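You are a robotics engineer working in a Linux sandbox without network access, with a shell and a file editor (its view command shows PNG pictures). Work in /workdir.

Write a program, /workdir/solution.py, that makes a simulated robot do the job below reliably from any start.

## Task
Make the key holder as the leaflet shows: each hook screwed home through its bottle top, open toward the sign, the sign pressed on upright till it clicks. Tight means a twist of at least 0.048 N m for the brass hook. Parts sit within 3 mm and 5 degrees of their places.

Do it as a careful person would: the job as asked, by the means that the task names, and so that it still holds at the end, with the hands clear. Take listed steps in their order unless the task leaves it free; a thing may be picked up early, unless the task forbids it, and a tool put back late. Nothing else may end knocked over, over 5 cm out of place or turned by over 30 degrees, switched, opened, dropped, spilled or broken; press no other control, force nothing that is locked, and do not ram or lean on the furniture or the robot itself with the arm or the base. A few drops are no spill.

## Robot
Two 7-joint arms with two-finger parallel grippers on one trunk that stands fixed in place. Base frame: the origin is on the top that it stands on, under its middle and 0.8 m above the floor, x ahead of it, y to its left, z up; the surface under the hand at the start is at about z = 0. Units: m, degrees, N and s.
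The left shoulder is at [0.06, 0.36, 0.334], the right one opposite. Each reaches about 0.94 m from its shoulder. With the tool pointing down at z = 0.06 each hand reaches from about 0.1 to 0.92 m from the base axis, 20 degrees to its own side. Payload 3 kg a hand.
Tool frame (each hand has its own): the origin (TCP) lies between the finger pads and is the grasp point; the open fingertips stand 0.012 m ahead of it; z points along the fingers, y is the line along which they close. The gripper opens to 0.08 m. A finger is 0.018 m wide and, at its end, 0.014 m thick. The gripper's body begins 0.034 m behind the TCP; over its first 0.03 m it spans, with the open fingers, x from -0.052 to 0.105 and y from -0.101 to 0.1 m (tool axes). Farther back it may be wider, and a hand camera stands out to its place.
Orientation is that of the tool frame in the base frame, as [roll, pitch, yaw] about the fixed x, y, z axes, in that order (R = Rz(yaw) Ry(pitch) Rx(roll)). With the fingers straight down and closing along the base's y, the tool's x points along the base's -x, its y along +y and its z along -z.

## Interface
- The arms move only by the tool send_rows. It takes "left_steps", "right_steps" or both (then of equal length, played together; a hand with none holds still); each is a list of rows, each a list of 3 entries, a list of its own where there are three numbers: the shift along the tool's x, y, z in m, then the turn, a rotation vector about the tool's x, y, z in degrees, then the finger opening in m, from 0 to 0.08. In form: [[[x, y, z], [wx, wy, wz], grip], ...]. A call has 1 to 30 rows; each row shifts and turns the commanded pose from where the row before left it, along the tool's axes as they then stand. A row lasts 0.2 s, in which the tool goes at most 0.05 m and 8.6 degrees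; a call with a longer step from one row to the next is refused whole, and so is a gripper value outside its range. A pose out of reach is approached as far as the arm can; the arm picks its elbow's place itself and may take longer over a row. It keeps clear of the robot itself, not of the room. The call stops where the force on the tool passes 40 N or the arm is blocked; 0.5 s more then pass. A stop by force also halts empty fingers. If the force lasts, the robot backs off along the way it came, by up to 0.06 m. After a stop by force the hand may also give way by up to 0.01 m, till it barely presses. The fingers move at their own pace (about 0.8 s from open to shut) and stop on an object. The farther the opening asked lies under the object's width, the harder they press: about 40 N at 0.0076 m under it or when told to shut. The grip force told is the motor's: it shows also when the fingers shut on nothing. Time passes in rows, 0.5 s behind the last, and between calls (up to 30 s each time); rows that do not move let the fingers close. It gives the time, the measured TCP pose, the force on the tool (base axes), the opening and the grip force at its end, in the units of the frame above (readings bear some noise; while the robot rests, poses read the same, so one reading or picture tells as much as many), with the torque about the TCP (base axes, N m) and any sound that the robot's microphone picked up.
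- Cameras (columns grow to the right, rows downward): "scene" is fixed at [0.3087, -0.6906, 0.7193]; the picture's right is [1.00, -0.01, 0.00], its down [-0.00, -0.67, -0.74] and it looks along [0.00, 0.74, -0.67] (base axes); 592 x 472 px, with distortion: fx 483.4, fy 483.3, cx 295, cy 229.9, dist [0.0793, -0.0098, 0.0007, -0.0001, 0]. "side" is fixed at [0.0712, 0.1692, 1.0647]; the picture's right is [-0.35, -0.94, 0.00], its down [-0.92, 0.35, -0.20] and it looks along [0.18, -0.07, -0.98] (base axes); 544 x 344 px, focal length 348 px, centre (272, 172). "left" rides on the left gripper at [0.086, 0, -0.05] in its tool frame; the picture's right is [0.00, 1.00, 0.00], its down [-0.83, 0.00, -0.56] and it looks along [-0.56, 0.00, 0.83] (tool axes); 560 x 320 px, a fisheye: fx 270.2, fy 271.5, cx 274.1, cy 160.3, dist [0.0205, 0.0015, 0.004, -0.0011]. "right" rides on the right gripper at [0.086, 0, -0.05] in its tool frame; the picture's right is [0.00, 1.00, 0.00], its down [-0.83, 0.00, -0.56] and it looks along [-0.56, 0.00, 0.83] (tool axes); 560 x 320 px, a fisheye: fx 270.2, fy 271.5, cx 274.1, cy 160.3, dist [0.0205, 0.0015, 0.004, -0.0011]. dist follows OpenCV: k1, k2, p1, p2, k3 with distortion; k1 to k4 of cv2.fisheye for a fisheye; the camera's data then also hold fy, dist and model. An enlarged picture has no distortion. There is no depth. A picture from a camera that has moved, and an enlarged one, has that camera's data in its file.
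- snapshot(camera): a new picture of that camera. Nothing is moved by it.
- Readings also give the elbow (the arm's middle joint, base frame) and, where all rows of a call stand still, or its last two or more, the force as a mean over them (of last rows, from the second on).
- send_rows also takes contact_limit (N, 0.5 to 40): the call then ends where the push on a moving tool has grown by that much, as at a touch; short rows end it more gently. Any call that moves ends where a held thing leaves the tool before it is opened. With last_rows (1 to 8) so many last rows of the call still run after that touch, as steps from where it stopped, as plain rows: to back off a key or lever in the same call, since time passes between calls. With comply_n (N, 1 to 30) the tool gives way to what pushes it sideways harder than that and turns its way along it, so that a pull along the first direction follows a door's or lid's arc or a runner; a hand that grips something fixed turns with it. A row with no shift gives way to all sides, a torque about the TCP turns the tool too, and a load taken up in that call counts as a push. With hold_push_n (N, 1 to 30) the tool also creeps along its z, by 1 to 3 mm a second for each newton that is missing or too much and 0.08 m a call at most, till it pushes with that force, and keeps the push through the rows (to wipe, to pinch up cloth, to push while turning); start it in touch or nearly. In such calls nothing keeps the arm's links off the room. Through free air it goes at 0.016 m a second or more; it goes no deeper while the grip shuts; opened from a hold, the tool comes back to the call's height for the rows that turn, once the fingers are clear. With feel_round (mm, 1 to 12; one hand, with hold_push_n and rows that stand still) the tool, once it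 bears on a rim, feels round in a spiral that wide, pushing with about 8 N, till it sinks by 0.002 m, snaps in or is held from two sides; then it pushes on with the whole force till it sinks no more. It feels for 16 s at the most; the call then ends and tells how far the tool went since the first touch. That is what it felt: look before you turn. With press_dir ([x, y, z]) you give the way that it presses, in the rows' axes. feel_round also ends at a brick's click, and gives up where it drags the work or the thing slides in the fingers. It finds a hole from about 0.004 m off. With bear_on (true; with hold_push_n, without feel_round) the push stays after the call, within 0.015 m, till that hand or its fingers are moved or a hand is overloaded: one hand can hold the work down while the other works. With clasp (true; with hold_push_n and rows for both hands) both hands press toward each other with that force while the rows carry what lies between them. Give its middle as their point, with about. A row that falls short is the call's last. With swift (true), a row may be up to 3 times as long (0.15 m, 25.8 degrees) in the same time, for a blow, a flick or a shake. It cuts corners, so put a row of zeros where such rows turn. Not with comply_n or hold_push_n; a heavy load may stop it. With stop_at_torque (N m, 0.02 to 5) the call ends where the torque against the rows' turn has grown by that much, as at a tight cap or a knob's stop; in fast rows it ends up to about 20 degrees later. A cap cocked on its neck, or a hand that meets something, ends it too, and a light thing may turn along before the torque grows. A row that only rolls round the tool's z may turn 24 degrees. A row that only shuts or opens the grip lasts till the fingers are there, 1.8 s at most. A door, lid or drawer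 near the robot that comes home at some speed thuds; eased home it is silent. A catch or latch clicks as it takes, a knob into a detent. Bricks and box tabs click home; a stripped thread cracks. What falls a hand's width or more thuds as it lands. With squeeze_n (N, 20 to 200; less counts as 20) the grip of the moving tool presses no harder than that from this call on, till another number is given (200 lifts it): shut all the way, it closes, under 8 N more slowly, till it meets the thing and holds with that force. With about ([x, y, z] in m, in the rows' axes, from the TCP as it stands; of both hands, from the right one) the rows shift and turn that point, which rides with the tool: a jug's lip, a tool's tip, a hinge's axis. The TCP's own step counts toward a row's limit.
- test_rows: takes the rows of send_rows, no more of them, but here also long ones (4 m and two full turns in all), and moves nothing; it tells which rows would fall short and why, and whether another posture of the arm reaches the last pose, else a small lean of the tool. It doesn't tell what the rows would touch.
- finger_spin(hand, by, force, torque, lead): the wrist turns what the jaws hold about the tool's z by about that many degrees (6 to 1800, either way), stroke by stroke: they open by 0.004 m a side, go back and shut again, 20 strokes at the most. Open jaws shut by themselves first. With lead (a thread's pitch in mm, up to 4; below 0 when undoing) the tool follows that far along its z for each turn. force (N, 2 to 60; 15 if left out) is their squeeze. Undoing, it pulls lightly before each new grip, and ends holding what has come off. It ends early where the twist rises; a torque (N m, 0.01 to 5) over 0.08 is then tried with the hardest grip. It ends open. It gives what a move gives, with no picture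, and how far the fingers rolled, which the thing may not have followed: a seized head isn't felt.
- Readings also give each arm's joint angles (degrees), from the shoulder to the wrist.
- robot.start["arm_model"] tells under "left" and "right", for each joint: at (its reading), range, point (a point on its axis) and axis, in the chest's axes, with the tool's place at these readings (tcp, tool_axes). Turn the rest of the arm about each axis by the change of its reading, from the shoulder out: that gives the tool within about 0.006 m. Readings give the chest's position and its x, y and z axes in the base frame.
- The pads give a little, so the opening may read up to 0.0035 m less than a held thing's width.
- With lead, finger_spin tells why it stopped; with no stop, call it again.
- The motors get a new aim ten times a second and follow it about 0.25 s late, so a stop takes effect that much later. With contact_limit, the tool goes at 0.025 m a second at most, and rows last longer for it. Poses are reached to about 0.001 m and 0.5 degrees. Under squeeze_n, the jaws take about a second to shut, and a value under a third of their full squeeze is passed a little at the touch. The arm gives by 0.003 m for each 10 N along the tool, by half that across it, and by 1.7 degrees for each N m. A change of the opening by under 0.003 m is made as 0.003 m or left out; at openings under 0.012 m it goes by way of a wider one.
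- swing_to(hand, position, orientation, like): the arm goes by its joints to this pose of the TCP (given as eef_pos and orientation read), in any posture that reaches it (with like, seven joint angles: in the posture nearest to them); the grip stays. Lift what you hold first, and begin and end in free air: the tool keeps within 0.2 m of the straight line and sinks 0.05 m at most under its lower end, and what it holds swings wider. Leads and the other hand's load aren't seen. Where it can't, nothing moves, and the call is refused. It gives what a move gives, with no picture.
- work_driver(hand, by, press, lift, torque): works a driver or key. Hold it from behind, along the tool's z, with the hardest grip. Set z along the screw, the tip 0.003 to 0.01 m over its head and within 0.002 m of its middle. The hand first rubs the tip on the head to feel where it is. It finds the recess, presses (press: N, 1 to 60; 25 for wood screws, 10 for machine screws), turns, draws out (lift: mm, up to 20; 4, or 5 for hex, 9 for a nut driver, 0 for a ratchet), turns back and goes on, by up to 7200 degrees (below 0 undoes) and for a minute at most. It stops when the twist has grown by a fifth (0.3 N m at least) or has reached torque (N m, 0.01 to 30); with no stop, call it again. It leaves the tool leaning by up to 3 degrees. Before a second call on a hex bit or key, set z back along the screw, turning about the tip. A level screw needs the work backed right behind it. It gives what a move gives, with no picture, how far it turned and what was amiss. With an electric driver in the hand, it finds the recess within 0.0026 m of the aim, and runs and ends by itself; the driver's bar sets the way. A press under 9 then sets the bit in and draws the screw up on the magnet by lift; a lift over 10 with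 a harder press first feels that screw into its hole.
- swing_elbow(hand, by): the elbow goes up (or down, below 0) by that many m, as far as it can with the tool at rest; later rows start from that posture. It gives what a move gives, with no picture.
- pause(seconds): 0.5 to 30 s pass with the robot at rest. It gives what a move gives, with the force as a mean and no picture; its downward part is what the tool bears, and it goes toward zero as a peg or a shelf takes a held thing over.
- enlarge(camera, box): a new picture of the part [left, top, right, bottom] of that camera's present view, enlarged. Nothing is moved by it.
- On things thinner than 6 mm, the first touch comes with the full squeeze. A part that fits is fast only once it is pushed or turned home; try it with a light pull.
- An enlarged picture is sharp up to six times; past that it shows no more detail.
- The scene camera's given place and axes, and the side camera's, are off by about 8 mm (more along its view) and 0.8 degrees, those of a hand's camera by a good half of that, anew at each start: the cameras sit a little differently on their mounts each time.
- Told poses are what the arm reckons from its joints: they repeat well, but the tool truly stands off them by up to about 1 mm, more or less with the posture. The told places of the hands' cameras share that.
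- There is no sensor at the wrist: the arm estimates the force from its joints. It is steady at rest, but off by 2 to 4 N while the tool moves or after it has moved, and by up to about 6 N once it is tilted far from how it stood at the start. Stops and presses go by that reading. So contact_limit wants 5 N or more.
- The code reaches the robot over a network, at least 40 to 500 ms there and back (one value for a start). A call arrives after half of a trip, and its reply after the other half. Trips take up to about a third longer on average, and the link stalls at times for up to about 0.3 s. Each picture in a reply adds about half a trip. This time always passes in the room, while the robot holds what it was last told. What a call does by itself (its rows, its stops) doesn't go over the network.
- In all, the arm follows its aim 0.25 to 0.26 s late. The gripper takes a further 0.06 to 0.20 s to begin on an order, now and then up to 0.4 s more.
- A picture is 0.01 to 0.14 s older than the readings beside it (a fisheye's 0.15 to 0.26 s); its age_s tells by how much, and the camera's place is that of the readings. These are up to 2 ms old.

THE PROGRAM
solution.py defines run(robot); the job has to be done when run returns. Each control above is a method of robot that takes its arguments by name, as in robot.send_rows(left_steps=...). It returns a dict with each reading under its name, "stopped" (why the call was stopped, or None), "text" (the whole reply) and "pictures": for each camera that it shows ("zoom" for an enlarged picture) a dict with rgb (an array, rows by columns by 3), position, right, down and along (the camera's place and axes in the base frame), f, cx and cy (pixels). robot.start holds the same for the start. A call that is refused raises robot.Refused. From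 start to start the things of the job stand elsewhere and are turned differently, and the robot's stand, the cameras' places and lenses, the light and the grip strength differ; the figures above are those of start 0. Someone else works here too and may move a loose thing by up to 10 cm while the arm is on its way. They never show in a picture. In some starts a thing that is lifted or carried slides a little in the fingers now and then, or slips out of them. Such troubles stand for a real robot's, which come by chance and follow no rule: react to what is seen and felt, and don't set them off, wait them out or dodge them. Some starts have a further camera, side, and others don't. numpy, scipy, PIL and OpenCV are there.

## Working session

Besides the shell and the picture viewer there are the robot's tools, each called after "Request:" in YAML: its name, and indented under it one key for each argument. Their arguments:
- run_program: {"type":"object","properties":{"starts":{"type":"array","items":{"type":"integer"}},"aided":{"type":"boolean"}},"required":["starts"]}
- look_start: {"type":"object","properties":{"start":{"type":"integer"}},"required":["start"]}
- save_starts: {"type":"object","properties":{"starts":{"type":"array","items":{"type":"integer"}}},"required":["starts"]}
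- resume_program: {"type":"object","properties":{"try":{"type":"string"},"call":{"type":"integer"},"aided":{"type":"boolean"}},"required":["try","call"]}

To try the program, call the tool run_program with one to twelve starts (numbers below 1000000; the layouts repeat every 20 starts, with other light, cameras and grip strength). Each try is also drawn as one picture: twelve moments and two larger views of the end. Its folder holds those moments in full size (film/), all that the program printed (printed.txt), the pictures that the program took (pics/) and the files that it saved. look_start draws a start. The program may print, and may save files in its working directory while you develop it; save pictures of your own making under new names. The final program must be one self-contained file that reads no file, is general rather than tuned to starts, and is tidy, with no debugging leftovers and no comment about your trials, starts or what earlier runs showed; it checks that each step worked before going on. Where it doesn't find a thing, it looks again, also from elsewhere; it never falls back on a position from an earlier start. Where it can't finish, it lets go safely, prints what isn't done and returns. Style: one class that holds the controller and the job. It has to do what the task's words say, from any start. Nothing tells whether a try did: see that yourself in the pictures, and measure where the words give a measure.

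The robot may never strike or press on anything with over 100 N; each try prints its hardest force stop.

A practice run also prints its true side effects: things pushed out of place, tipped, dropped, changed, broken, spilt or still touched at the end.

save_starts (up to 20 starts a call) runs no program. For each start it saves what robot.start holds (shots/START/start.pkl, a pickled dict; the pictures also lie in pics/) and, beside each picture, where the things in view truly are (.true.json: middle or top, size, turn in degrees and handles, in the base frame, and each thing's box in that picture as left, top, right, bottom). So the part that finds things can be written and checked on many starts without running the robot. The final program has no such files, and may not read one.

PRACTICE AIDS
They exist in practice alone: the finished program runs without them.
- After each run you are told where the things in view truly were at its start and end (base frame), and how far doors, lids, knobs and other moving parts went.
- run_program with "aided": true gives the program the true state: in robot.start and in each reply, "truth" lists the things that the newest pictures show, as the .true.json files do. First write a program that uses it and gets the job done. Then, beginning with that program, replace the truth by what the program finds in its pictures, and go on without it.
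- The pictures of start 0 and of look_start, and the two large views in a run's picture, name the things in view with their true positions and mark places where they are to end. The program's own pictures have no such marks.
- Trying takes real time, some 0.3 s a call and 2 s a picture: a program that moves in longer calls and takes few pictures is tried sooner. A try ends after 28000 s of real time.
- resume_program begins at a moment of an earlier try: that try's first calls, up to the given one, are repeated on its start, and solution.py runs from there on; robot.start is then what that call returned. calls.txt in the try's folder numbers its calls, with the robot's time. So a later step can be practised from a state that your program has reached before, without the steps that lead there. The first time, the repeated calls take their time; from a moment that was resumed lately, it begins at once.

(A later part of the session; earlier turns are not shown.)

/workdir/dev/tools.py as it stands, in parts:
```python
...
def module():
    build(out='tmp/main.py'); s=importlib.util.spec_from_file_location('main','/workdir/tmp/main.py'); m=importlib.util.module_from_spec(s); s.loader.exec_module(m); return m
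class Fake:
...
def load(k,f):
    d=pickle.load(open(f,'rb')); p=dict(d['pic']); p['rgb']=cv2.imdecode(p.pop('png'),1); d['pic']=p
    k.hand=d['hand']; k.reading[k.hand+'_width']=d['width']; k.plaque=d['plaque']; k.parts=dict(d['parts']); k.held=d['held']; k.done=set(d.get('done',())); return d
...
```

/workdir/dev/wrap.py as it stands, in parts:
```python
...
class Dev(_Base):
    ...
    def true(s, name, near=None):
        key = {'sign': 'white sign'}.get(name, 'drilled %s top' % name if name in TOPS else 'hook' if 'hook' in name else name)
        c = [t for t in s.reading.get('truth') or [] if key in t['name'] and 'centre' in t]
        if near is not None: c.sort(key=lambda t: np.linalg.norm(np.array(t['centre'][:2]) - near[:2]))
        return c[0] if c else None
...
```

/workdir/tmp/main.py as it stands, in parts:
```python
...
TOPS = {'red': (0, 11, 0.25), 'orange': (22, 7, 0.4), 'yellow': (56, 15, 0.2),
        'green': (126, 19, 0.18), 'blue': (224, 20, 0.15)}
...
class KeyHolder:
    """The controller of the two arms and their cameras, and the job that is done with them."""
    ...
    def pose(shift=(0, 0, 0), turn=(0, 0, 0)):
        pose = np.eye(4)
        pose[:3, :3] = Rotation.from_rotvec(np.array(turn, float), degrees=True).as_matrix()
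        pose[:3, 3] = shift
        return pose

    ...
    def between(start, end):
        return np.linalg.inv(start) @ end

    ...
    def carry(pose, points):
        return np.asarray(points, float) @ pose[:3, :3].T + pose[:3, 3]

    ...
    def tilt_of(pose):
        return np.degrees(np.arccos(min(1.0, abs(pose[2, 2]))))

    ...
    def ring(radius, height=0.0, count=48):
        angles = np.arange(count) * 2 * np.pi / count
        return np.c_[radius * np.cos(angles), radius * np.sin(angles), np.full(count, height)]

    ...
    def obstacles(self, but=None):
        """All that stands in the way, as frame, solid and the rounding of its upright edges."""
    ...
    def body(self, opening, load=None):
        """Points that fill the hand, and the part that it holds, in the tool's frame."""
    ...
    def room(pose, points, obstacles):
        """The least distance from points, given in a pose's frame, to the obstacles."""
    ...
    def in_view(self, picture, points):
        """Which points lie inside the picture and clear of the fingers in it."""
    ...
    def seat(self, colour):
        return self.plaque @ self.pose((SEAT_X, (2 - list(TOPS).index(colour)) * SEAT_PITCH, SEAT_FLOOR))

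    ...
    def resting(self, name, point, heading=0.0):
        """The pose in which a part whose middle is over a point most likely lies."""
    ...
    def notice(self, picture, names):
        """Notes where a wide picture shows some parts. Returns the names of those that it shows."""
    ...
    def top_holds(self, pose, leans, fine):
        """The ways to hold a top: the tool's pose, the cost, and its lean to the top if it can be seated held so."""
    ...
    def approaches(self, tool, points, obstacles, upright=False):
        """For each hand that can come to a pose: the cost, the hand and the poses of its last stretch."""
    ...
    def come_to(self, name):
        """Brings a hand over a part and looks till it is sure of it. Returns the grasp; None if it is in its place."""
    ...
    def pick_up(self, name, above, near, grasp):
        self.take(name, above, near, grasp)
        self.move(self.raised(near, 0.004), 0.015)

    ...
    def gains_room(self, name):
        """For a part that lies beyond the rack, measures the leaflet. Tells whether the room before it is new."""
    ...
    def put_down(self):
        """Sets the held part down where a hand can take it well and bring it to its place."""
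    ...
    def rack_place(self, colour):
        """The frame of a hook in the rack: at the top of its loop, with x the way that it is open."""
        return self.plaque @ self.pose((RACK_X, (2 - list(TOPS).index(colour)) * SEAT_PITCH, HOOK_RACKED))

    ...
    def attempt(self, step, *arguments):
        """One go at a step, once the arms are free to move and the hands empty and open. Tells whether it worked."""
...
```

View /workdir/runs/077_start330/film.png

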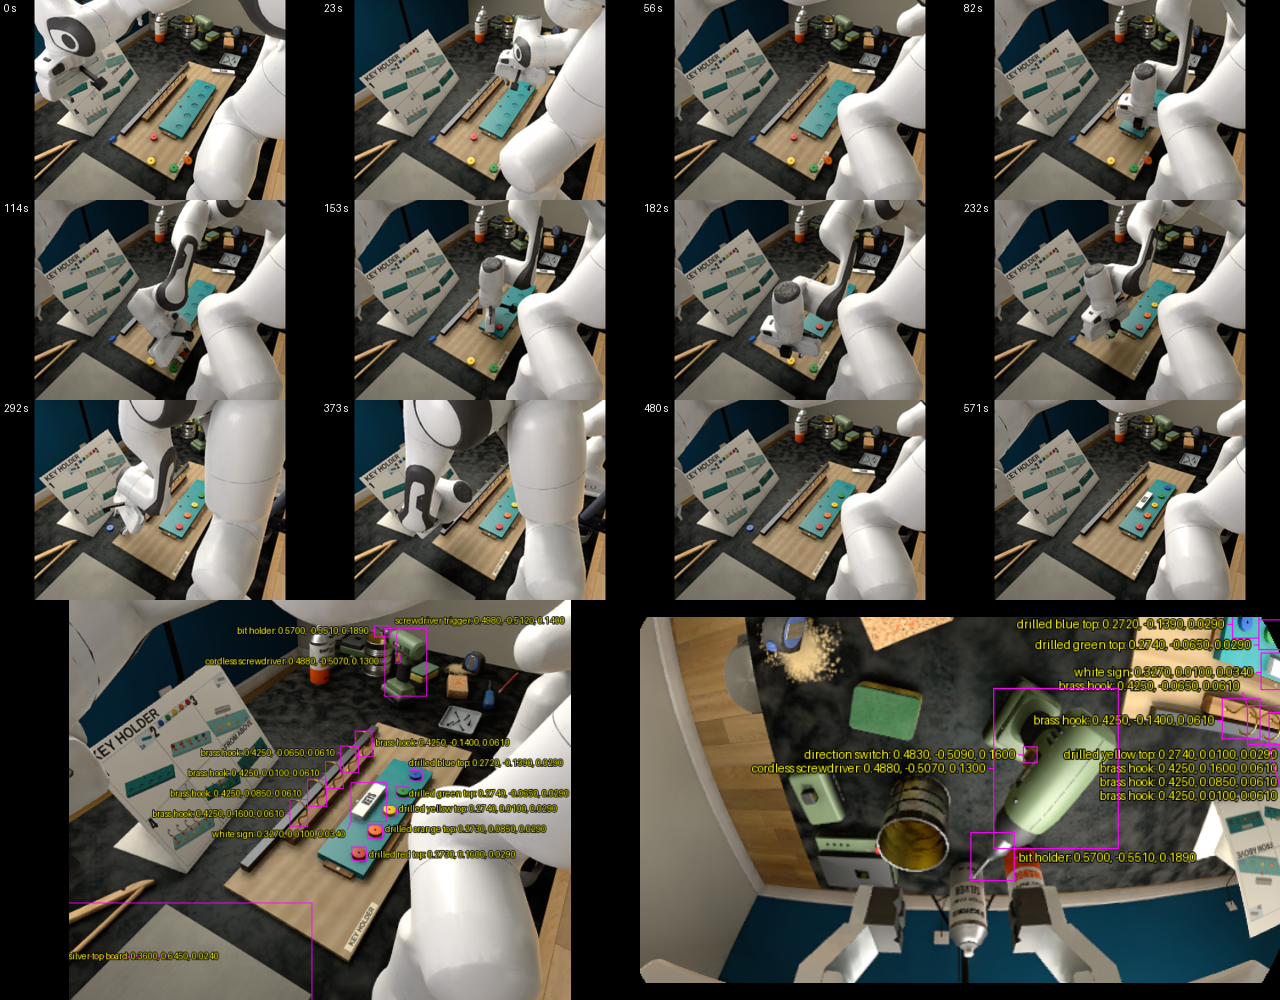

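```bash
cd /workdir && python3 dev/tools.py && cat > dev/ex16.py <<'E'
"""old against new watched strip on saved wide pictures"""
import os; os.environ['OMP_NUM_THREADS']=os.environ['OPENBLAS_NUM_THREADS']='1'
import sys; sys.path.insert(0,'dev')
from tools import *
cv2.setNumThreads(1)
m=module(); k=m.KeyHolder(Fake())
F=sorted(glob.glob('runs/07[57]_*/d*_leaf.pkl'))+sorted(glob.glob('runs/0[5-7]*/d*_wide.pkl'))[::-1]
n=diff=0
for f in F[:420]:
    d=load(k,f); p=d['pic']
    if k.plaque is None or not k.in_view(p,k.carry(k.plaque,[(0.28,y,0.018) for y in np.arange(-.2,.41,.05)])).any(): continue
    n+=1; R=[]
    for X,W in ((0.025,0.48),(0.045,0.52)):
        m.WATCHED_X,m.WATCHED=X,np.array([W,0.94]); k.parts={}
        k.notice(p,list(m.TOPS)+(['sign'] if p['eye'][2,3]>0.3 and n%3==0 else [])); R.append({a:b[:3,3] for a,b in k.parts.items()})
    for a in set(R[0])|set(R[1]):
        if a not in R[0] or a not in R[1] or np.linalg.norm(R[0][a]-R[1][a])>0.006:
            diff+=1; print(f[5:],a,*[None if a not in r else np.round(r[a],3) for r in R],'known',None if a not in d['parts'] else np.round(d['parts'][a][:3,3],3),flush=True)
print(n,'pictures',diff,'differences')
E
cat > dev/ex17.py <<'E'
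"""random moves of a top by up to 10 cm: is there a grasp?"""
import os; os.environ['OMP_NUM_THREADS']=os.environ['OPENBLAS_NUM_THREADS']='1'
import sys,time; sys.path.insert(0,'dev')
from tools import *
m=module(); k=m.KeyHolder(Fake()); k.hand='left'; points=k.body(m.GAP); rng=np.random.default_rng(1)
def things(n):
    T={}
    for g in glob.glob(f'shots/{n}/**/*.true.json',recursive=True):
        j=json.load(open(g))
        for x in (j if isinstance(j,list) else j['things']):
            if 'centre' in x: T.setdefault(x['name'],[]).append(x)
    return T
def any_hold(name,p,leans,fine):
    obs=k.obstacles(but=name)
    return any(k.approaches(t,points,obs) for t,_,_ in sorted(k.top_holds(p,leans,fine),key=lambda h:h[1]))
L=[things(n) for n in range(20)]; t0=time.time(); C={}
while time.time()-t0<500:
    n=rng.integers(20); T=L[n]; y0=np.mean([max(h['centre'][1] for h in T['brass hook']),min(h['centre'][1] for h in T['brass hook'])]); y0=round((y0-0.01)/0.05)*0.05+0.01
    k.plaque=k.pose((0.295,y0,0.0)); k.leaflet=None; k.parts={c+' hook':k.rack_place(c) for c in m.TOPS}
    cs=list(m.TOPS); i=rng.integers(5); name=cs[i]
    if any('drilled %s top'%c not in T for c in cs): continue
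    for j,c in enumerate(cs): k.parts[c]=k.seat(c) if j<i else k.resting(c,np.array(T['drilled %s top'%c][0]['centre']))
    a=rng.uniform(0,2*np.pi); q=np.array(T['drilled %s top'%name][0]['centre'])+rng.uniform(0.05,0.1)*np.array([np.cos(a),np.sin(a),0])
    p=k.resting(name,q); k.parts[name]=p
    f=T['key holder leaflet'][0]; leaf=k.pose((*f['centre'][:2],0),(f['yaw']+90)*m.UP)@k.pose((-0.193/2,0,0))
    k.leaflet=leaf; fr,h,r=k.obstacles(but=name); real=list(range(2,len(h)))
    if k.room(p,k.ring(0.015,0.006,12),(fr[real],h[real],r[real]))<=0.004 or p[2,3]>0.02: continue
    k.leaflet=None; res='plain' if any_hold(name,p,m.LEANS,False) else None
    if not res and k.between(k.plaque,p)[0,3]>m.RACK_X:
        k.leaflet=leaf; res='leaflet' if any_hold(name,p,m.LEANS,False) else None
    if not res: res='fine' if any_hold(name,p,m.FINE_LEANS,True) else 'NONE'
    C[res]=C.get(res,0)+1
    if res=='NONE': print(n,name,'y0 %.2f'%y0,np.round(p[:3,3],3),'tilt %.0f'%k.tilt_of(p),'plaque y %.3f'%(p[1,3]-y0),flush=True)
print(C)
E
(timeout 560 python3 dev/ex16.py > tmp/o16.txt 2>&1 & timeout 560 python3 dev/ex17.py > tmp/o17.txt 2>&1; wait); cat tmp/o16.txt | tail -40; echo; sort -k4 tmp/o17.txt | tail -70
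```

```text
075_start164/d004_leaf.pkl sign [ 0.218 -0.511  0.   ] [0.573 0.024 0.   ] known [ 0.271 -0.291  0.009]
075_start170/d003_leaf.pkl sign [ 0.215 -0.461 -0.001] [ 0.261 -0.329  0.008] known [ 0.254 -0.328  0.008]
075_start171/d004_leaf.pkl sign [ 0.214 -0.51  -0.001] [ 0.569 -0.044 -0.001] known [ 0.21  -0.084  0.008]
070_start172/d017_wide.pkl yellow [ 0.576 -0.187 -0.   ] [ 0.619 -0.09  -0.   ] known [0.426 0.318 0.009]
069_start179/d013_wide.pkl yellow [ 0.573 -0.032 -0.   ] [ 0.597 -0.04  -0.   ] known [0.205 0.291 0.009]
063_start252/d001_wide.pkl sign [ 0.217 -0.461 -0.001] [ 0.301 -0.359 -0.001] known None
269 pictures 6 differences

16 green y0 0.01 [0.125 0.336 0.   ] tilt 0 plaque y 0.326
16 green y0 0.01 [0.128 0.294 0.   ] tilt 0 plaque y 0.284
10 green y0 0.01 [0.128 0.311 0.   ] tilt 0 plaque y 0.301
10 orange y0 0.01 [0.13  0.342 0.   ] tilt 0 plaque y 0.332
0 yellow y0 0.01 [0.13 0.3  0.  ] tilt 0 plaque y 0.290
10 green y0 0.01 [0.131 0.282 0.   ] tilt 0 plaque y 0.272
12 orange y0 0.01 [0.133 0.386 0.   ] tilt 0 plaque y 0.376
10 orange y0 0.01 [0.134 0.304 0.   ] tilt 0 plaque y 0.294
7 yellow y0 0.01 [0.136 0.325 0.   ] tilt 0 plaque y 0.315
16 green y0 0.01 [0.138 0.338 0.   ] tilt 0 plaque y 0.328
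0 yellow y0 0.01 [0.139 0.318 0.   ] tilt 0 plaque y 0.308
15 green y0 0.01 [0.141 0.285 0.   ] tilt 0 plaque y 0.275
0 yellow y0 0.01 [0.141 0.36  0.   ] tilt 0 plaque y 0.350
10 orange y0 0.01 [0.142 0.322 0.   ] tilt 0 plaque y 0.312
16 green y0 0.01 [0.144 0.439 0.   ] tilt 0 plaque y 0.429
14 yellow y0 0.01 [0.145 0.288 0.   ] tilt 0 plaque y 0.278
16 green y0 0.01 [0.145 0.304 0.   ] tilt 0 plaque y 0.294
10 orange y0 0.01 [0.145 0.36  0.   ] tilt 0 plaque y 0.350
10 green y0 0.01 [0.146 0.34  0.   ] tilt 0 plaque y 0.330
12 orange y0 0.01 [0.146 0.366 0.   ] tilt 0 plaque y 0.356
0 yellow y0 0.01 [0.147 0.37  0.   ] tilt 0 plaque y 0.360
10 orange y0 0.01 [0.149 0.322 0.   ] tilt 0 plaque y 0.312
7 yellow y0 0.01 [0.149 0.351 0.   ] tilt 0 plaque y 0.341
10 green y0 0.01 [0.15  0.347 0.   ] tilt 0 plaque y 0.337
7 yellow y0 0.01 [0.153 0.317 0.   ] tilt 0 plaque y 0.307
0 yellow y0 0.01 [0.153 0.371 0.   ] tilt 0 plaque y 0.361
5 orange y0 0.01 [0.155 0.299 0.   ] tilt 0 plaque y 0.289
10 orange y0 0.01 [0.155 0.324 0.   ] tilt 0 plaque y 0.314
13 blue y0 0.01 [0.159 0.332 0.   ] tilt 0 plaque y 0.322
10 green y0 0.01 [0.159 0.359 0.   ] tilt 0 plaque y 0.349
12 orange y0 0.01 [0.164 0.376 0.   ] tilt 0 plaque y 0.366
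16 green y0 0.01 [0.17  0.446 0.   ] tilt 0 plaque y 0.436
16 green y0 0.01 [0.181 0.449 0.   ] tilt 0 plaque y 0.439
10 green y0 0.01 [0.19  0.413 0.   ] tilt 0 plaque y 0.403
12 blue y0 0.01 [0.217 0.376 0.   ] tilt 0 plaque y 0.366
13 blue y0 0.01 [0.222 0.376 0.   ] tilt 0 plaque y 0.366
5 orange y0 0.01 [0.222 0.413 0.   ] tilt 0 plaque y 0.403
15 green y0 0.01 [0.229 0.377 0.   ] tilt 0 plaque y 0.367
12 green y0 0.01 [0.383 0.154 0.009] tilt 0 plaque y 0.144
12 green y0 0.01 [0.389 0.165 0.009] tilt 0 plaque y 0.155
15 yellow y0 0.01 [0.427 0.223 0.009] tilt 0 plaque y 0.213
15 red y0 0.01 [0.448 0.373 0.   ] tilt 0 plaque y 0.363
18 orange y0 0.06 [0.096 0.386 0.   ] tilt 0 plaque y 0.326
18 orange y0 0.06 [0.106 0.425 0.   ] tilt 0 plaque y 0.365
18 orange y0 0.06 [0.107 0.413 0.   ] tilt 0 plaque y 0.353
19 yellow y0 0.06 [0.111 0.293 0.   ] tilt 0 plaque y 0.233
18 orange y0 0.06 [0.113 0.402 0.   ] tilt 0 plaque y 0.342
18 orange y0 0.06 [0.119 0.354 0.   ] tilt 0 plaque y 0.294
18 orange y0 0.06 [0.119 0.362 0.   ] tilt 0 plaque y 0.302
18 orange y0 0.06 [0.124 0.443 0.   ] tilt 0 plaque y 0.383
18 orange y0 0.06 [0.128 0.361 0.   ] tilt 0 plaque y 0.301
18 orange y0 0.06 [0.131 0.399 0.   ] tilt 0 plaque y 0.339
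18 orange y0 0.06 [0.133 0.425 0.   ] tilt 0 plaque y 0.365
19 yellow y0 0.06 [0.135 0.306 0.   ] tilt 0 plaque y 0.246
18 blue y0 0.06 [0.136 0.281 0.   ] tilt 0 plaque y 0.221
18 orange y0 0.06 [0.145 0.401 0.   ] tilt 0 plaque y 0.341
18 orange y0 0.06 [0.146 0.447 0.   ] tilt 0 plaque y 0.387
19 yellow y0 0.06 [0.147 0.319 0.   ] tilt 0 plaque y 0.259
18 orange y0 0.06 [0.154 0.34  0.   ] tilt 0 plaque y 0.280
18 orange y0 0.06 [0.155 0.296 0.   ] tilt 0 plaque y 0.236
18 orange y0 0.06 [0.165 0.331 0.   ] tilt 0 plaque y 0.271
19 green y0 0.06 [0.171 0.395 0.   ] tilt 0 plaque y 0.335
19 green y0 0.06 [0.171 0.458 0.   ] tilt 0 plaque y 0.398
19 green y0 0.06 [0.178 0.428 0.   ] tilt 0 plaque y 0.368
18 orange y0 0.06 [0.18  0.469 0.   ] tilt 0 plaque y 0.409
18 orange y0 0.06 [0.186 0.473 0.   ] tilt 0 plaque y 0.413
1 red y0 0.06 [0.22 0.43 0.  ] tilt 0 plaque y 0.370
19 red y0 0.06 [0.316 0.426 0.   ] tilt 0 plaque y 0.366
18 yellow y0 0.06 [0.374 0.226 0.009] tilt 0 plaque y 0.166
{'plain': 1374, 'fine': 20, 'NONE': 98, 'leaflet': 57}
```

```bash
cd /workdir && cat > tmp/script_leaf2.py <<'E'
VERBOSE=0; HOOKS=[]
def SCRIPT(k):
    k.attempt(k.survey)
    rng = np.random.default_rng(int(abs(k.plaque[1, 3]) * 1e6))
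    name = max([c for c in TOPS if c in k.parts], key=lambda c: k.parts[c][0, 3])
    k.parts['x hook'] = k.plaque @ k.pose((0.5, 0, 0)); k.gains_room('x hook'); del k.parts['x hook']
    places = []
    for _ in range(400):
        p = k.pose((k.leaflet @ k.pose((-rng.uniform(0.021, 0.032), rng.uniform(0.03, 0.25), 0)))[:3, 3]); q = k.between(k.plaque, p)
        if 0.2 < q[0, 3] < 0.285 and 0.2 < q[1, 3] < 0.39: places.append(p)
    old = k.parts[name]
    def shift():
        way = k.come_to(name); k.pick_up(name, *way[2])
        k.spare_places = lambda n: places[:4]
        try: k.put_down()
        finally: del k.spare_places
        return True
    for _ in range(3):
        if k.attempt(shift): break
    else: print('harness could not place it'); return
    print('placed', name, np.round(k.parts[name][:3, 3], 3), 'from edge', np.round(k.between(k.leaflet, k.parts[name])[:2, 3], 3))
    k.attempt(k.park); k.leaflet = None; k.parts[name] = old; k.refusals = []
    for go in range(6):
        if k.attempt(k.seat_top, name): print('seated at go', go + 1); break
    k.attempt(k.park)
E
python3 dev/tools.py "$(cat tmp/script_leaf2.py)"
```

```text
(no output)
```

Request:
run_program:
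  starts: [161,164,169,170,171,172,176,178]
  aided: true

```text
start 161: the program ran to its end; ended at 168 s after 94 calls; force stops 0; side effects: none; picture: runs/078_start161/film.png
truly, at the start (base frame, m): drilled red top middle [0.279, 0.387, 0.015], turned 156.0 degrees; drilled orange top middle [0.384, 0.416, 0.012], turned -129.0 degrees; drilled yellow top middle [0.469, 0.394, 0.015], turned -92.0 degrees; drilled green top middle [0.422, 0.319, 0.015], turned 160.0 degrees; drilled blue top middle [0.189, 0.126, 0.015], turned -178.0 degrees; brass hook middle [0.425, 0.21, 0.061], turned -90.0 degrees; brass hook middle [0.425, 0.135, 0.061], turned -90.0 degrees; brass hook middle [0.425, 0.06, 0.061], turned -90.0 degrees; brass hook middle [0.425, -0.015, 0.061], turned -90.0 degrees; brass hook middle [0.425, -0.09, 0.061], turned -90.0 degrees; white sign middle [0.372, -0.236, 0.016], turned -81.0 degrees; key holder leaflet middle [0.655, 0.186, 0.133], turned -82.0 degrees; key holder board middle [0.33, 0.06, 0.017], turned -90.0 degrees; silver top board middle [0.36, 0.695, 0.024], turned -88.0 degrees; orange spray button middle [0.77, -0.42, 0.19], slid to -0.0 (shut 0.0, open 0.003); teal plaque middle [0.295, 0.06, 0.022], turned -90.0 degrees
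truly, at the end (base frame, m): drilled red top middle [0.279, 0.387, 0.015], turned 156.0 degrees; drilled orange top middle [0.384, 0.416, 0.012], turned -129.0 degrees; drilled yellow top middle [0.273, 0.06, 0.029], turned 178.0 degrees; drilled green top middle [0.422, 0.319, 0.015], turned 160.0 degrees; drilled blue top middle [0.189, 0.126, 0.015], turned -178.0 degrees; brass hook middle [0.425, 0.21, 0.061], turned -90.0 degrees; brass hook middle [0.425, 0.135, 0.061], turned -90.0 degrees; brass hook middle [0.425, 0.06, 0.061], turned -90.0 degrees; brass hook middle [0.425, -0.015, 0.061], turned -90.0 degrees; brass hook middle [0.425, -0.09, 0.061], turned -90.0 degrees; white sign middle [0.372, -0.236, 0.016], turned -80.0 degrees; bit holder middle [0.57, -0.501, 0.189], turned to 0.0 degrees (shut 0.0, open 360.0); direction switch middle [0.483, -0.459, 0.16], slid to 0.0 (shut 0.0, open 0.008); cordless screwdriver middle [0.488, -0.457, 0.13], turned -28.0 degrees; screwdriver trigger middle [0.498, -0.462, 0.14], slid to -0.0 (shut 0.0, open 0.008); sponge middle [0.475, -0.65, 0.016]
truly, parts that move: orange spray button slides from 0 (shut) to 3 (open) mm: -0 at the start, -0 to -0 on the way, -0 at the end; screwdriver trigger slides from 0 (shut) to 8 (open) mm: -0 at the start, -0 to -0 on the way, -0 at the end; direction switch slides from 0 (shut) to 8 (open) mm: 0 at the start, 0 to 0 on the way, 0 at the end; bit holder turns from 0 (shut) to 360 (open) degrees: 0 at the start, 0 to 0 on the way, 0 at the end
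placed yellow [0.498 0.396 0.   ] from edge [-0.031  0.231]
seated at go 2

start 164: the program ran to its end; ended at 156 s after 86 calls; force stops 0; side effects: none; picture: runs/078_start164/film.png
truly, at the start (base frame, m): drilled red top middle [0.189, 0.205, 0.015], turned -31.0 degrees; drilled orange top middle [0.303, 0.287, 0.015], turned 45.0 degrees; drilled yellow top middle [0.418, 0.327, 0.006], turned 47.0 degrees; drilled green top middle [0.383, 0.166, 0.015], turned 121.0 degrees; drilled blue top middle [0.195, 0.059, 0.015], turned -173.0 degrees; brass hook middle [0.425, 0.11, 0.061], turned -90.0 degrees; brass hook middle [0.425, 0.035, 0.061], turned -90.0 degrees; brass hook middle [0.425, -0.04, 0.061], turned -90.0 degrees; brass hook middle [0.425, -0.115, 0.061], turned -90.0 degrees; brass hook middle [0.425, -0.19, 0.061], turned -90.0 degrees; white sign middle [0.272, -0.292, 0.016], turned -19.0 degrees; key holder leaflet middle [0.655, 0.133, 0.133], turned -101.0 degrees; cordless screwdriver middle [0.488, -0.557, 0.13], turned -28.0 degrees; direction switch middle [0.483, -0.559, 0.16], slid to 0.0 (shut 0.0, open 0.008); screwdriver trigger middle [0.498, -0.562, 0.14], slid to -0.0 (shut 0.0, open 0.008); key holder board middle [0.33, -0.04, 0.017], turned -90.0 degrees
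truly, at the end (base frame, m): drilled red top middle [0.189, 0.205, 0.015], turned -31.0 degrees; drilled orange top middle [0.303, 0.287, 0.015], turned 45.0 degrees; drilled yellow top middle [0.272, -0.039, 0.029], turned 78.0 degrees; drilled green top middle [0.383, 0.166, 0.015], turned 121.0 degrees; drilled blue top middle [0.195, 0.059, 0.015], turned -173.0 degrees; brass hook middle [0.425, 0.11, 0.061], turned -90.0 degrees; brass hook middle [0.425, 0.035, 0.061], turned -90.0 degrees; brass hook middle [0.425, -0.04, 0.061], turned -90.0 degrees; brass hook middle [0.425, -0.115, 0.061], turned -90.0 degrees; brass hook middle [0.425, -0.19, 0.061], turned -90.0 degrees; white sign middle [0.272, -0.292, 0.016], turned -19.0 degrees; direction switch middle [0.483, -0.559, 0.16], slid to 0.0 (shut 0.0, open 0.008); cordless screwdriver middle [0.488, -0.557, 0.13], turned -28.0 degrees; bit holder middle [0.57, -0.601, 0.189], turned to 0.0 degrees (shut 0.0, open 360.0); screwdriver trigger middle [0.498, -0.562, 0.14], slid to -0.0 (shut 0.0, open 0.008); silver top board middle [0.36, 0.595, 0.024], turned -88.0 degrees
truly, parts that move: direction switch slides from 0 (shut) to 8 (open) mm: 0 at the start, 0 to 0 on the way, 0 at the end; screwdriver trigger slides from 0 (shut) to 8 (open) mm: -0 at the start, -0 to -0 on the way, -0 at the end; bit holder turns from 0 (shut) to 360 (open) degrees: 0 at the start, 0 to 0 on the way, 0 at the end
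placed yellow [0.535 0.192 0.   ] from edge [-0.031  0.04 ]
seated at go 1

start 169: the program ran to its end; ended at 167 s after 85 calls; force stops 0; side effects: none; picture: runs/078_start169/film.png
truly, at the start (base frame, m): drilled red top middle [0.181, 0.079, 0.013], turned 89.0 degrees; drilled orange top middle [0.428, 0.184, 0.015], turned -92.0 degrees; drilled yellow top middle [0.353, 0.182, 0.015], turned -164.0 degrees; drilled green top middle [0.296, 0.151, 0.015], turned -7.0 degrees; drilled blue top middle [0.438, 0.251, 0.015], turned 107.0 degrees; brass hook middle [0.425, 0.06, 0.061], turned -90.0 degrees; brass hook middle [0.425, -0.015, 0.061], turned -90.0 degrees; brass hook middle [0.425, -0.09, 0.061], turned -90.0 degrees; brass hook middle [0.425, -0.165, 0.061], turned -90.0 degrees; brass hook middle [0.425, -0.24, 0.061], turned -90.0 degrees; white sign middle [0.374, -0.39, 0.016], turned -100.0 degrees; cordless screwdriver middle [0.488, -0.607, 0.13], turned -28.0 degrees; direction switch middle [0.483, -0.609, 0.16], slid to 0.0 (shut 0.0, open 0.008); screwdriver trigger middle [0.498, -0.612, 0.14], slid to -0.0 (shut 0.0, open 0.008); bit holder middle [0.57, -0.651, 0.189], turned to 0.0 degrees (shut 0.0, open 360.0); orange spray button middle [0.77, -0.57, 0.19], slid to -0.0 (shut 0.0, open 0.003)
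truly, at the end (base frame, m): drilled red top middle [0.181, 0.079, 0.013], turned 89.0 degrees; drilled orange top middle [0.428, 0.184, 0.015], turned -92.0 degrees; drilled yellow top middle [0.353, 0.182, 0.015], turned -164.0 degrees; drilled green top middle [0.296, 0.151, 0.015], turned -7.0 degrees; drilled blue top middle [0.274, -0.24, 0.029], turned 77.0 degrees; brass hook middle [0.425, 0.06, 0.061], turned -90.0 degrees; brass hook middle [0.425, -0.015, 0.061], turned -90.0 degrees; brass hook middle [0.425, -0.09, 0.061], turned -90.0 degrees; brass hook middle [0.425, -0.165, 0.061], turned -90.0 degrees; brass hook middle [0.425, -0.24, 0.061], turned -90.0 degrees; white sign middle [0.374, -0.39, 0.016], turned -100.0 degrees; cordless screwdriver middle [0.488, -0.607, 0.13], turned -28.0 degrees; bit holder middle [0.57, -0.651, 0.189], turned to 0.0 degrees (shut 0.0, open 360.0); screwdriver trigger middle [0.498, -0.612, 0.14], slid to -0.0 (shut 0.0, open 0.008); battery pack middle [0.487, -0.607, 0.03], turned -28.0 degrees; silver top board middle [0.36, 0.545, 0.024], turned -88.0 degrees
truly, parts that move: direction switch slides from 0 (shut) to 8 (open) mm: 0 at the start, 0 to 0 on the way, 0 at the end; screwdriver trigger slides from 0 (shut) to 8 (open) mm: -0 at the start, -0 to -0 on the way, -0 at the end; bit holder turns from 0 (shut) to 360 (open) degrees: 0 at the start, 0 to 0 on the way, 0 at the end; orange spray button slides from 0 (shut) to 3 (open) mm: -0 at the start, -0 to -0 on the way, -0 at the end
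placed blue [ 0.548  0.149 -0.001] from edge [-0.03   0.142]
seated at go 1

start 170: the program ran to its end; ended at 161 s after 83 calls; force stops 0; side effects: none; picture: runs/078_start170/film.png
truly, at the start (base frame, m): drilled red top middle [0.341, 0.252, 0.015], turned -13.0 degrees; drilled orange top middle [0.178, 0.269, 0.012], turned -21.0 degrees; drilled yellow top middle [0.291, 0.347, 0.015], turned 123.0 degrees; drilled green top middle [0.207, 0.326, 0.015], turned 36.0 degrees; drilled blue top middle [0.48, 0.345, 0.013], turned -145.0 degrees; brass hook middle [0.425, 0.16, 0.061], turned -90.0 degrees; brass hook middle [0.425, 0.085, 0.061], turned -90.0 degrees; brass hook middle [0.425, 0.01, 0.061], turned -90.0 degrees; brass hook middle [0.425, -0.065, 0.061], turned -90.0 degrees; brass hook middle [0.425, -0.14, 0.061], turned -90.0 degrees; white sign middle [0.257, -0.33, 0.016], turned 22.0 degrees; key holder leaflet middle [0.691, 0.184, 0.133], turned -80.0 degrees; key holder board middle [0.33, 0.01, 0.017], turned -90.0 degrees; teal plaque middle [0.295, 0.01, 0.022], turned -90.0 degrees; silver top board middle [0.36, 0.645, 0.024], turned -89.0 degrees; wooden hanger middle [0.668, 0.649, 0.006], turned -88.0 degrees
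truly, at the end (base frame, m): drilled red top middle [0.341, 0.252, 0.015], turned -13.0 degrees; drilled orange top middle [0.178, 0.269, 0.012], turned -21.0 degrees; drilled yellow top middle [0.291, 0.347, 0.015], turned 123.0 degrees; drilled green top middle [0.207, 0.326, 0.015], turned 36.0 degrees; drilled blue top middle [0.272, -0.139, 0.029], turned -76.0 degrees; brass hook middle [0.425, 0.16, 0.061], turned -90.0 degrees; brass hook middle [0.425, 0.085, 0.061], turned -90.0 degrees; brass hook middle [0.425, 0.01, 0.061], turned -90.0 degrees; brass hook middle [0.425, -0.065, 0.061], turned -90.0 degrees; brass hook middle [0.425, -0.14, 0.061], turned -90.0 degrees; white sign middle [0.257, -0.33, 0.016], turned 22.0 degrees; bit holder middle [0.57, -0.551, 0.189], turned to 0.0 degrees (shut 0.0, open 360.0); direction switch middle [0.483, -0.509, 0.16], slid to 0.0 (shut 0.0, open 0.008); cordless screwdriver middle [0.488, -0.507, 0.13], turned -28.0 degrees; screwdriver trigger middle [0.498, -0.512, 0.14], slid to -0.0 (shut 0.0, open 0.008); silver top board middle [0.36, 0.645, 0.024], turned -89.0 degrees
truly, parts that move: direction switch slides from 0 (shut) to 8 (open) mm: 0 at the start, 0 to 0 on the way, 0 at the end; screwdriver trigger slides from 0 (shut) to 8 (open) mm: -0 at the start, -0 to -0 on the way, -0 at the end; bit holder turns from 0 (shut) to 360 (open) degrees: 0 at the start, 0 to 0 on the way, 0 at the end
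placed blue [ 0.532  0.362 -0.   ] from edge [-0.03   0.198]
seated at go 1

start 171: the program ran to its end; ended at 144 s after 77 calls; force stops 0; side effects: keys top green is still touched; picture: runs/078_start171/film.png
truly, at the start (base frame, m): drilled red top middle [0.308, 0.219, 0.015], turned -88.0 degrees; drilled orange top middle [0.397, 0.212, 0.015], turned -74.0 degrees; drilled yellow top middle [0.284, 0.319, 0.011], turned -94.0 degrees; drilled green top middle [0.462, 0.276, 0.015], turned -148.0 degrees; drilled blue top middle [0.339, 0.27, 0.015], turned -134.0 degrees; brass hook middle [0.425, 0.11, 0.061], turned -90.0 degrees; brass hook middle [0.425, 0.035, 0.061], turned -90.0 degrees; brass hook middle [0.425, -0.04, 0.061], turned -90.0 degrees; brass hook middle [0.425, -0.115, 0.061], turned -90.0 degrees; brass hook middle [0.425, -0.19, 0.061], turned -90.0 degrees; white sign middle [0.209, -0.084, 0.016], turned -89.0 degrees; key holder leaflet middle [0.651, 0.139, 0.133], turned -98.0 degrees; silver top board middle [0.36, 0.595, 0.024], turned -88.0 degrees; key holder board middle [0.33, -0.04, 0.017], turned -90.0 degrees; wooden hanger middle [0.668, 0.599, 0.006], turned -88.0 degrees; teal plaque middle [0.295, -0.04, 0.022], turned -90.0 degrees
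truly, at the end (base frame, m): drilled red top middle [0.308, 0.219, 0.015], turned -88.0 degrees; drilled orange top middle [0.397, 0.212, 0.015], turned -74.0 degrees; drilled yellow top middle [0.284, 0.319, 0.011], turned -94.0 degrees; drilled green top middle [0.323, 0.111, 0.062], turned -179.0 degrees; drilled blue top middle [0.339, 0.27, 0.015], turned -134.0 degrees; brass hook middle [0.425, 0.11, 0.061], turned -90.0 degrees; brass hook middle [0.425, 0.035, 0.061], turned -90.0 degrees; brass hook middle [0.425, -0.04, 0.061], turned -90.0 degrees; brass hook middle [0.425, -0.115, 0.061], turned -90.0 degrees; brass hook middle [0.425, -0.19, 0.061], turned -90.0 degrees; white sign middle [0.209, -0.084, 0.016], turned -89.0 degrees; teal plaque middle [0.295, -0.04, 0.022], turned -90.0 degrees; key holder board middle [0.33, -0.04, 0.017], turned -90.0 degrees; direction switch middle [0.483, -0.559, 0.16], slid to 0.0 (shut 0.0, open 0.008); bit holder middle [0.57, -0.601, 0.189], turned to 0.0 degrees (shut 0.0, open 360.0); cordless screwdriver middle [0.488, -0.557, 0.13], turned -28.0 degrees
truly, parts that move: direction switch slides from 0 (shut) to 8 (open) mm: 0 at the start, 0 to 0 on the way, 0 at the end; screwdriver trigger slides from 0 (shut) to 8 (open) mm: -0 at the start, -0 to -0 on the way, -0 at the end; bit holder turns from 0 (shut) to 360 (open) degrees: 0 at the start, 0 to 0 on the way, 0 at the end
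[77] TROUBLE RuntimeError('there is no room to put the green top down')
[112] TROUBLE RuntimeError('there is no room to put the green top down')
[144] TROUBLE RuntimeError('there is no room to put the green top down')
harness could not place it

start 172: the program ran to its end; ended at 165 s after 86 calls; force stops 0; side effects: keys top yellow is still touched; picture: runs/078_start172/film.png
truly, at the start (base frame, m): drilled red top middle [0.178, 0.154, 0.012], turned 173.0 degrees; drilled orange top middle [0.18, 0.317, 0.013], turned 6.0 degrees; drilled yellow top middle [0.424, 0.321, 0.015], turned 55.0 degrees; drilled green top middle [0.398, 0.243, 0.015], turned 60.0 degrees; drilled blue top middle [0.241, 0.33, 0.015], turned 132.0 degrees; brass hook middle [0.425, 0.16, 0.061], turned -90.0 degrees; brass hook middle [0.425, 0.085, 0.061], turned -90.0 degrees; brass hook middle [0.425, 0.01, 0.061], turned -90.0 degrees; brass hook middle [0.425, -0.065, 0.061], turned -90.0 degrees; brass hook middle [0.425, -0.14, 0.061], turned -90.0 degrees; white sign middle [0.3, -0.349, 0.013], turned -179.0 degrees; key holder leaflet middle [0.614, 0.116, 0.133], turned -90.0 degrees; key holder board middle [0.33, 0.01, 0.017], turned -90.0 degrees; teal plaque middle [0.295, 0.01, 0.022], turned -90.0 degrees; wooden hanger middle [0.668, 0.649, 0.006], turned -88.0 degrees; orange spray button middle [0.77, -0.47, 0.19], slid to -0.0 (shut 0.0, open 0.003)
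truly, at the end (base frame, m): drilled red top middle [0.178, 0.154, 0.012], turned 173.0 degrees; drilled orange top middle [0.18, 0.317, 0.013], turned 6.0 degrees; drilled yellow top middle [0.346, 0.26, 0.044], turned 52.0 degrees; drilled green top middle [0.398, 0.243, 0.015], turned 60.0 degrees; drilled blue top middle [0.241, 0.33, 0.015], turned 132.0 degrees; brass hook middle [0.425, 0.16, 0.061], turned -90.0 degrees; brass hook middle [0.425, 0.085, 0.061], turned -90.0 degrees; brass hook middle [0.425, 0.01, 0.061], turned -90.0 degrees; brass hook middle [0.425, -0.065, 0.061], turned -90.0 degrees; brass hook middle [0.425, -0.14, 0.061], turned -90.0 degrees; white sign middle [0.3, -0.349, 0.013], turned -179.0 degrees; key holder board middle [0.33, 0.01, 0.017], turned -90.0 degrees; teal plaque middle [0.295, 0.01, 0.022], turned -90.0 degrees; key holder leaflet middle [0.614, 0.116, 0.133], turned -90.0 degrees; silver top board middle [0.36, 0.645, 0.024], turned -89.0 degrees; wooden hanger middle [0.668, 0.649, 0.006], turned -88.0 degrees
truly, parts that move: orange spray button slides from 0 (shut) to 3 (open) mm: -0 at the start, -0 to -0 on the way, -0 at the end; screwdriver trigger slides from 0 (shut) to 8 (open) mm: -0 at the start, -0 to -0 on the way, -0 at the end; direction switch slides from 0 (shut) to 8 (open) mm: 0 at the start, 0 to 0 on the way, 0 at the end
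[74]   MOVED yellow [0.424 0.321 0.015] [0.367 0.29  0.015] 0
[78]   MOVED yellow [0.367 0.29  0.015] [0.356 0.283 0.015] 0
[101] TROUBLE RuntimeError('there is no room to put the yellow top down')
[140] TROUBLE RuntimeError('there is no room to put the yellow top down')
[165] TROUBLE RuntimeError('there is no room to put the yellow top down')
harness could not place it

start 176: the program ran to its end; ended at 174 s after 83 calls; force stops 0; side effects: none; picture: runs/078_start176/film.png
truly, at the start (base frame, m): drilled red top middle [0.434, 0.368, 0.012], turned -177.0 degrees; drilled orange top middle [0.187, 0.043, 0.015], turned 81.0 degrees; drilled yellow top middle [0.202, 0.1, 0.015], turned 160.0 degrees; drilled green top middle [0.196, 0.365, 0.013], turned -147.0 degrees; drilled blue top middle [0.261, 0.316, 0.015], turned 46.0 degrees; brass hook middle [0.425, 0.16, 0.061], turned -90.0 degrees; brass hook middle [0.425, 0.085, 0.061], turned -90.0 degrees; brass hook middle [0.425, 0.01, 0.061], turned -90.0 degrees; brass hook middle [0.425, -0.065, 0.061], turned -90.0 degrees; brass hook middle [0.425, -0.14, 0.061], turned -90.0 degrees; white sign middle [0.323, -0.292, 0.016], turned -151.0 degrees; key holder leaflet middle [0.688, 0.096, 0.133], turned -75.0 degrees; wooden hanger middle [0.668, 0.649, 0.006], turned -88.0 degrees; cordless screwdriver middle [0.488, -0.507, 0.13], turned -28.0 degrees; direction switch middle [0.483, -0.509, 0.16], slid to 0.0 (shut 0.0, open 0.008); orange spray button middle [0.77, -0.47, 0.19], slid to -0.0 (shut 0.0, open 0.003)
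truly, at the end (base frame, m): drilled red top middle [0.271, 0.16, 0.029], turned 79.0 degrees; drilled orange top middle [0.187, 0.043, 0.015], turned 81.0 degrees; drilled yellow top middle [0.202, 0.1, 0.015], turned 160.0 degrees; drilled green top middle [0.196, 0.365, 0.013], turned -147.0 degrees; drilled blue top middle [0.261, 0.316, 0.015], turned 46.0 degrees; brass hook middle [0.425, 0.16, 0.061], turned -90.0 degrees; brass hook middle [0.425, 0.085, 0.061], turned -90.0 degrees; brass hook middle [0.425, 0.01, 0.061], turned -90.0 degrees; brass hook middle [0.425, -0.065, 0.061], turned -90.0 degrees; brass hook middle [0.425, -0.14, 0.061], turned -90.0 degrees; white sign middle [0.323, -0.292, 0.016], turned -151.0 degrees; bit holder middle [0.57, -0.551, 0.189], turned to 0.0 degrees (shut 0.0, open 360.0); direction switch middle [0.483, -0.509, 0.16], slid to 0.0 (shut 0.0, open 0.008); cordless screwdriver middle [0.488, -0.507, 0.13], turned -28.0 degrees; silver top board middle [0.36, 0.645, 0.024], turned -88.0 degrees; battery pack middle [0.487, -0.507, 0.03], turned -28.0 degrees
truly, parts that move: direction switch slides from 0 (shut) to 8 (open) mm: 0 at the start, 0 to 0 on the way, 0 at the end; orange spray button slides from 0 (shut) to 3 (open) mm: -0 at the start, -0 to -0 on the way, -0 at the end; screwdriver trigger slides from 0 (shut) to 8 (open) mm: -0 at the start, -0 to -0 on the way, -0 at the end; bit holder turns from 0 (shut) to 360 (open) degrees: 0 at the start, 0 to 0 on the way, 0 at the end
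placed red [ 0.503  0.292 -0.   ] from edge [-0.029  0.245]
seated at go 1

start 178: the program ran to its end; ended at 187 s after 85 calls; force stops 0; side effects: none; picture: runs/078_start178/film.png
truly, at the start (base frame, m): drilled red top middle [0.445, 0.391, 0.015], turned -171.0 degrees; drilled orange top middle [0.193, 0.386, 0.015], turned -62.0 degrees; drilled yellow top middle [0.413, 0.315, 0.015], turned -90.0 degrees; drilled green top middle [0.332, 0.356, 0.015], turned 98.0 degrees; drilled blue top middle [0.18, 0.194, 0.013], turned 151.0 degrees; brass hook middle [0.425, 0.21, 0.061], turned -90.0 degrees; brass hook middle [0.425, 0.135, 0.061], turned -90.0 degrees; brass hook middle [0.425, 0.06, 0.061], turned -90.0 degrees; brass hook middle [0.425, -0.015, 0.061], turned -90.0 degrees; brass hook middle [0.425, -0.09, 0.061], turned -90.0 degrees; white sign middle [0.323, -0.186, 0.016], turned 165.0 degrees; key holder leaflet middle [0.71, 0.142, 0.133], turned -71.0 degrees; silver top board middle [0.36, 0.695, 0.024], turned -88.0 degrees; key holder board middle [0.33, 0.06, 0.017], turned -90.0 degrees; orange spray button middle [0.77, -0.42, 0.19], slid to -0.0 (shut 0.0, open 0.003); teal plaque middle [0.295, 0.06, 0.022], turned -90.0 degrees
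truly, at the end (base frame, m): drilled red top middle [0.445, 0.391, 0.015], turned -171.0 degrees; drilled orange top middle [0.193, 0.386, 0.015], turned -62.0 degrees; drilled yellow top middle [0.272, 0.06, 0.029], turned -167.0 degrees; drilled green top middle [0.332, 0.356, 0.015], turned 98.0 degrees; drilled blue top middle [0.18, 0.194, 0.013], turned 151.0 degrees; brass hook middle [0.425, 0.21, 0.061], turned -90.0 degrees; brass hook middle [0.425, 0.135, 0.061], turned -90.0 degrees; brass hook middle [0.425, 0.06, 0.061], turned -90.0 degrees; brass hook middle [0.425, -0.015, 0.061], turned -90.0 degrees; brass hook middle [0.425, -0.09, 0.061], turned -90.0 degrees; white sign middle [0.323, -0.186, 0.016], turned 165.0 degrees; bit holder middle [0.57, -0.501, 0.189], turned to 0.0 degrees (shut 0.0, open 360.0); direction switch middle [0.483, -0.459, 0.16], slid to 0.0 (shut 0.0, open 0.008); cordless screwdriver middle [0.488, -0.457, 0.13], turned -28.0 degrees; screwdriver trigger middle [0.498, -0.462, 0.14], slid to -0.0 (shut 0.0, open 0.008); sponge middle [0.475, -0.65, 0.016]
truly, parts that move: orange spray button slides from 0 (shut) to 3 (open) mm: -0 at the start, -0 to -0 on the way, -0 at the end; screwdriver trigger slides from 0 (shut) to 8 (open) mm: -0 at the start, -0 to -0 on the way, -0 at the end; direction switch slides from 0 (shut) to 8 (open) mm: 0 at the start, 0 to 0 on the way, 0 at the end; bit holder turns from 0 (shut) to 360 (open) degrees: 0 at the start, 0 to 0 on the way, 0 at the end
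placed yellow [0.525 0.283 0.   ] from edge [-0.032  0.189]
seated at go 1
```

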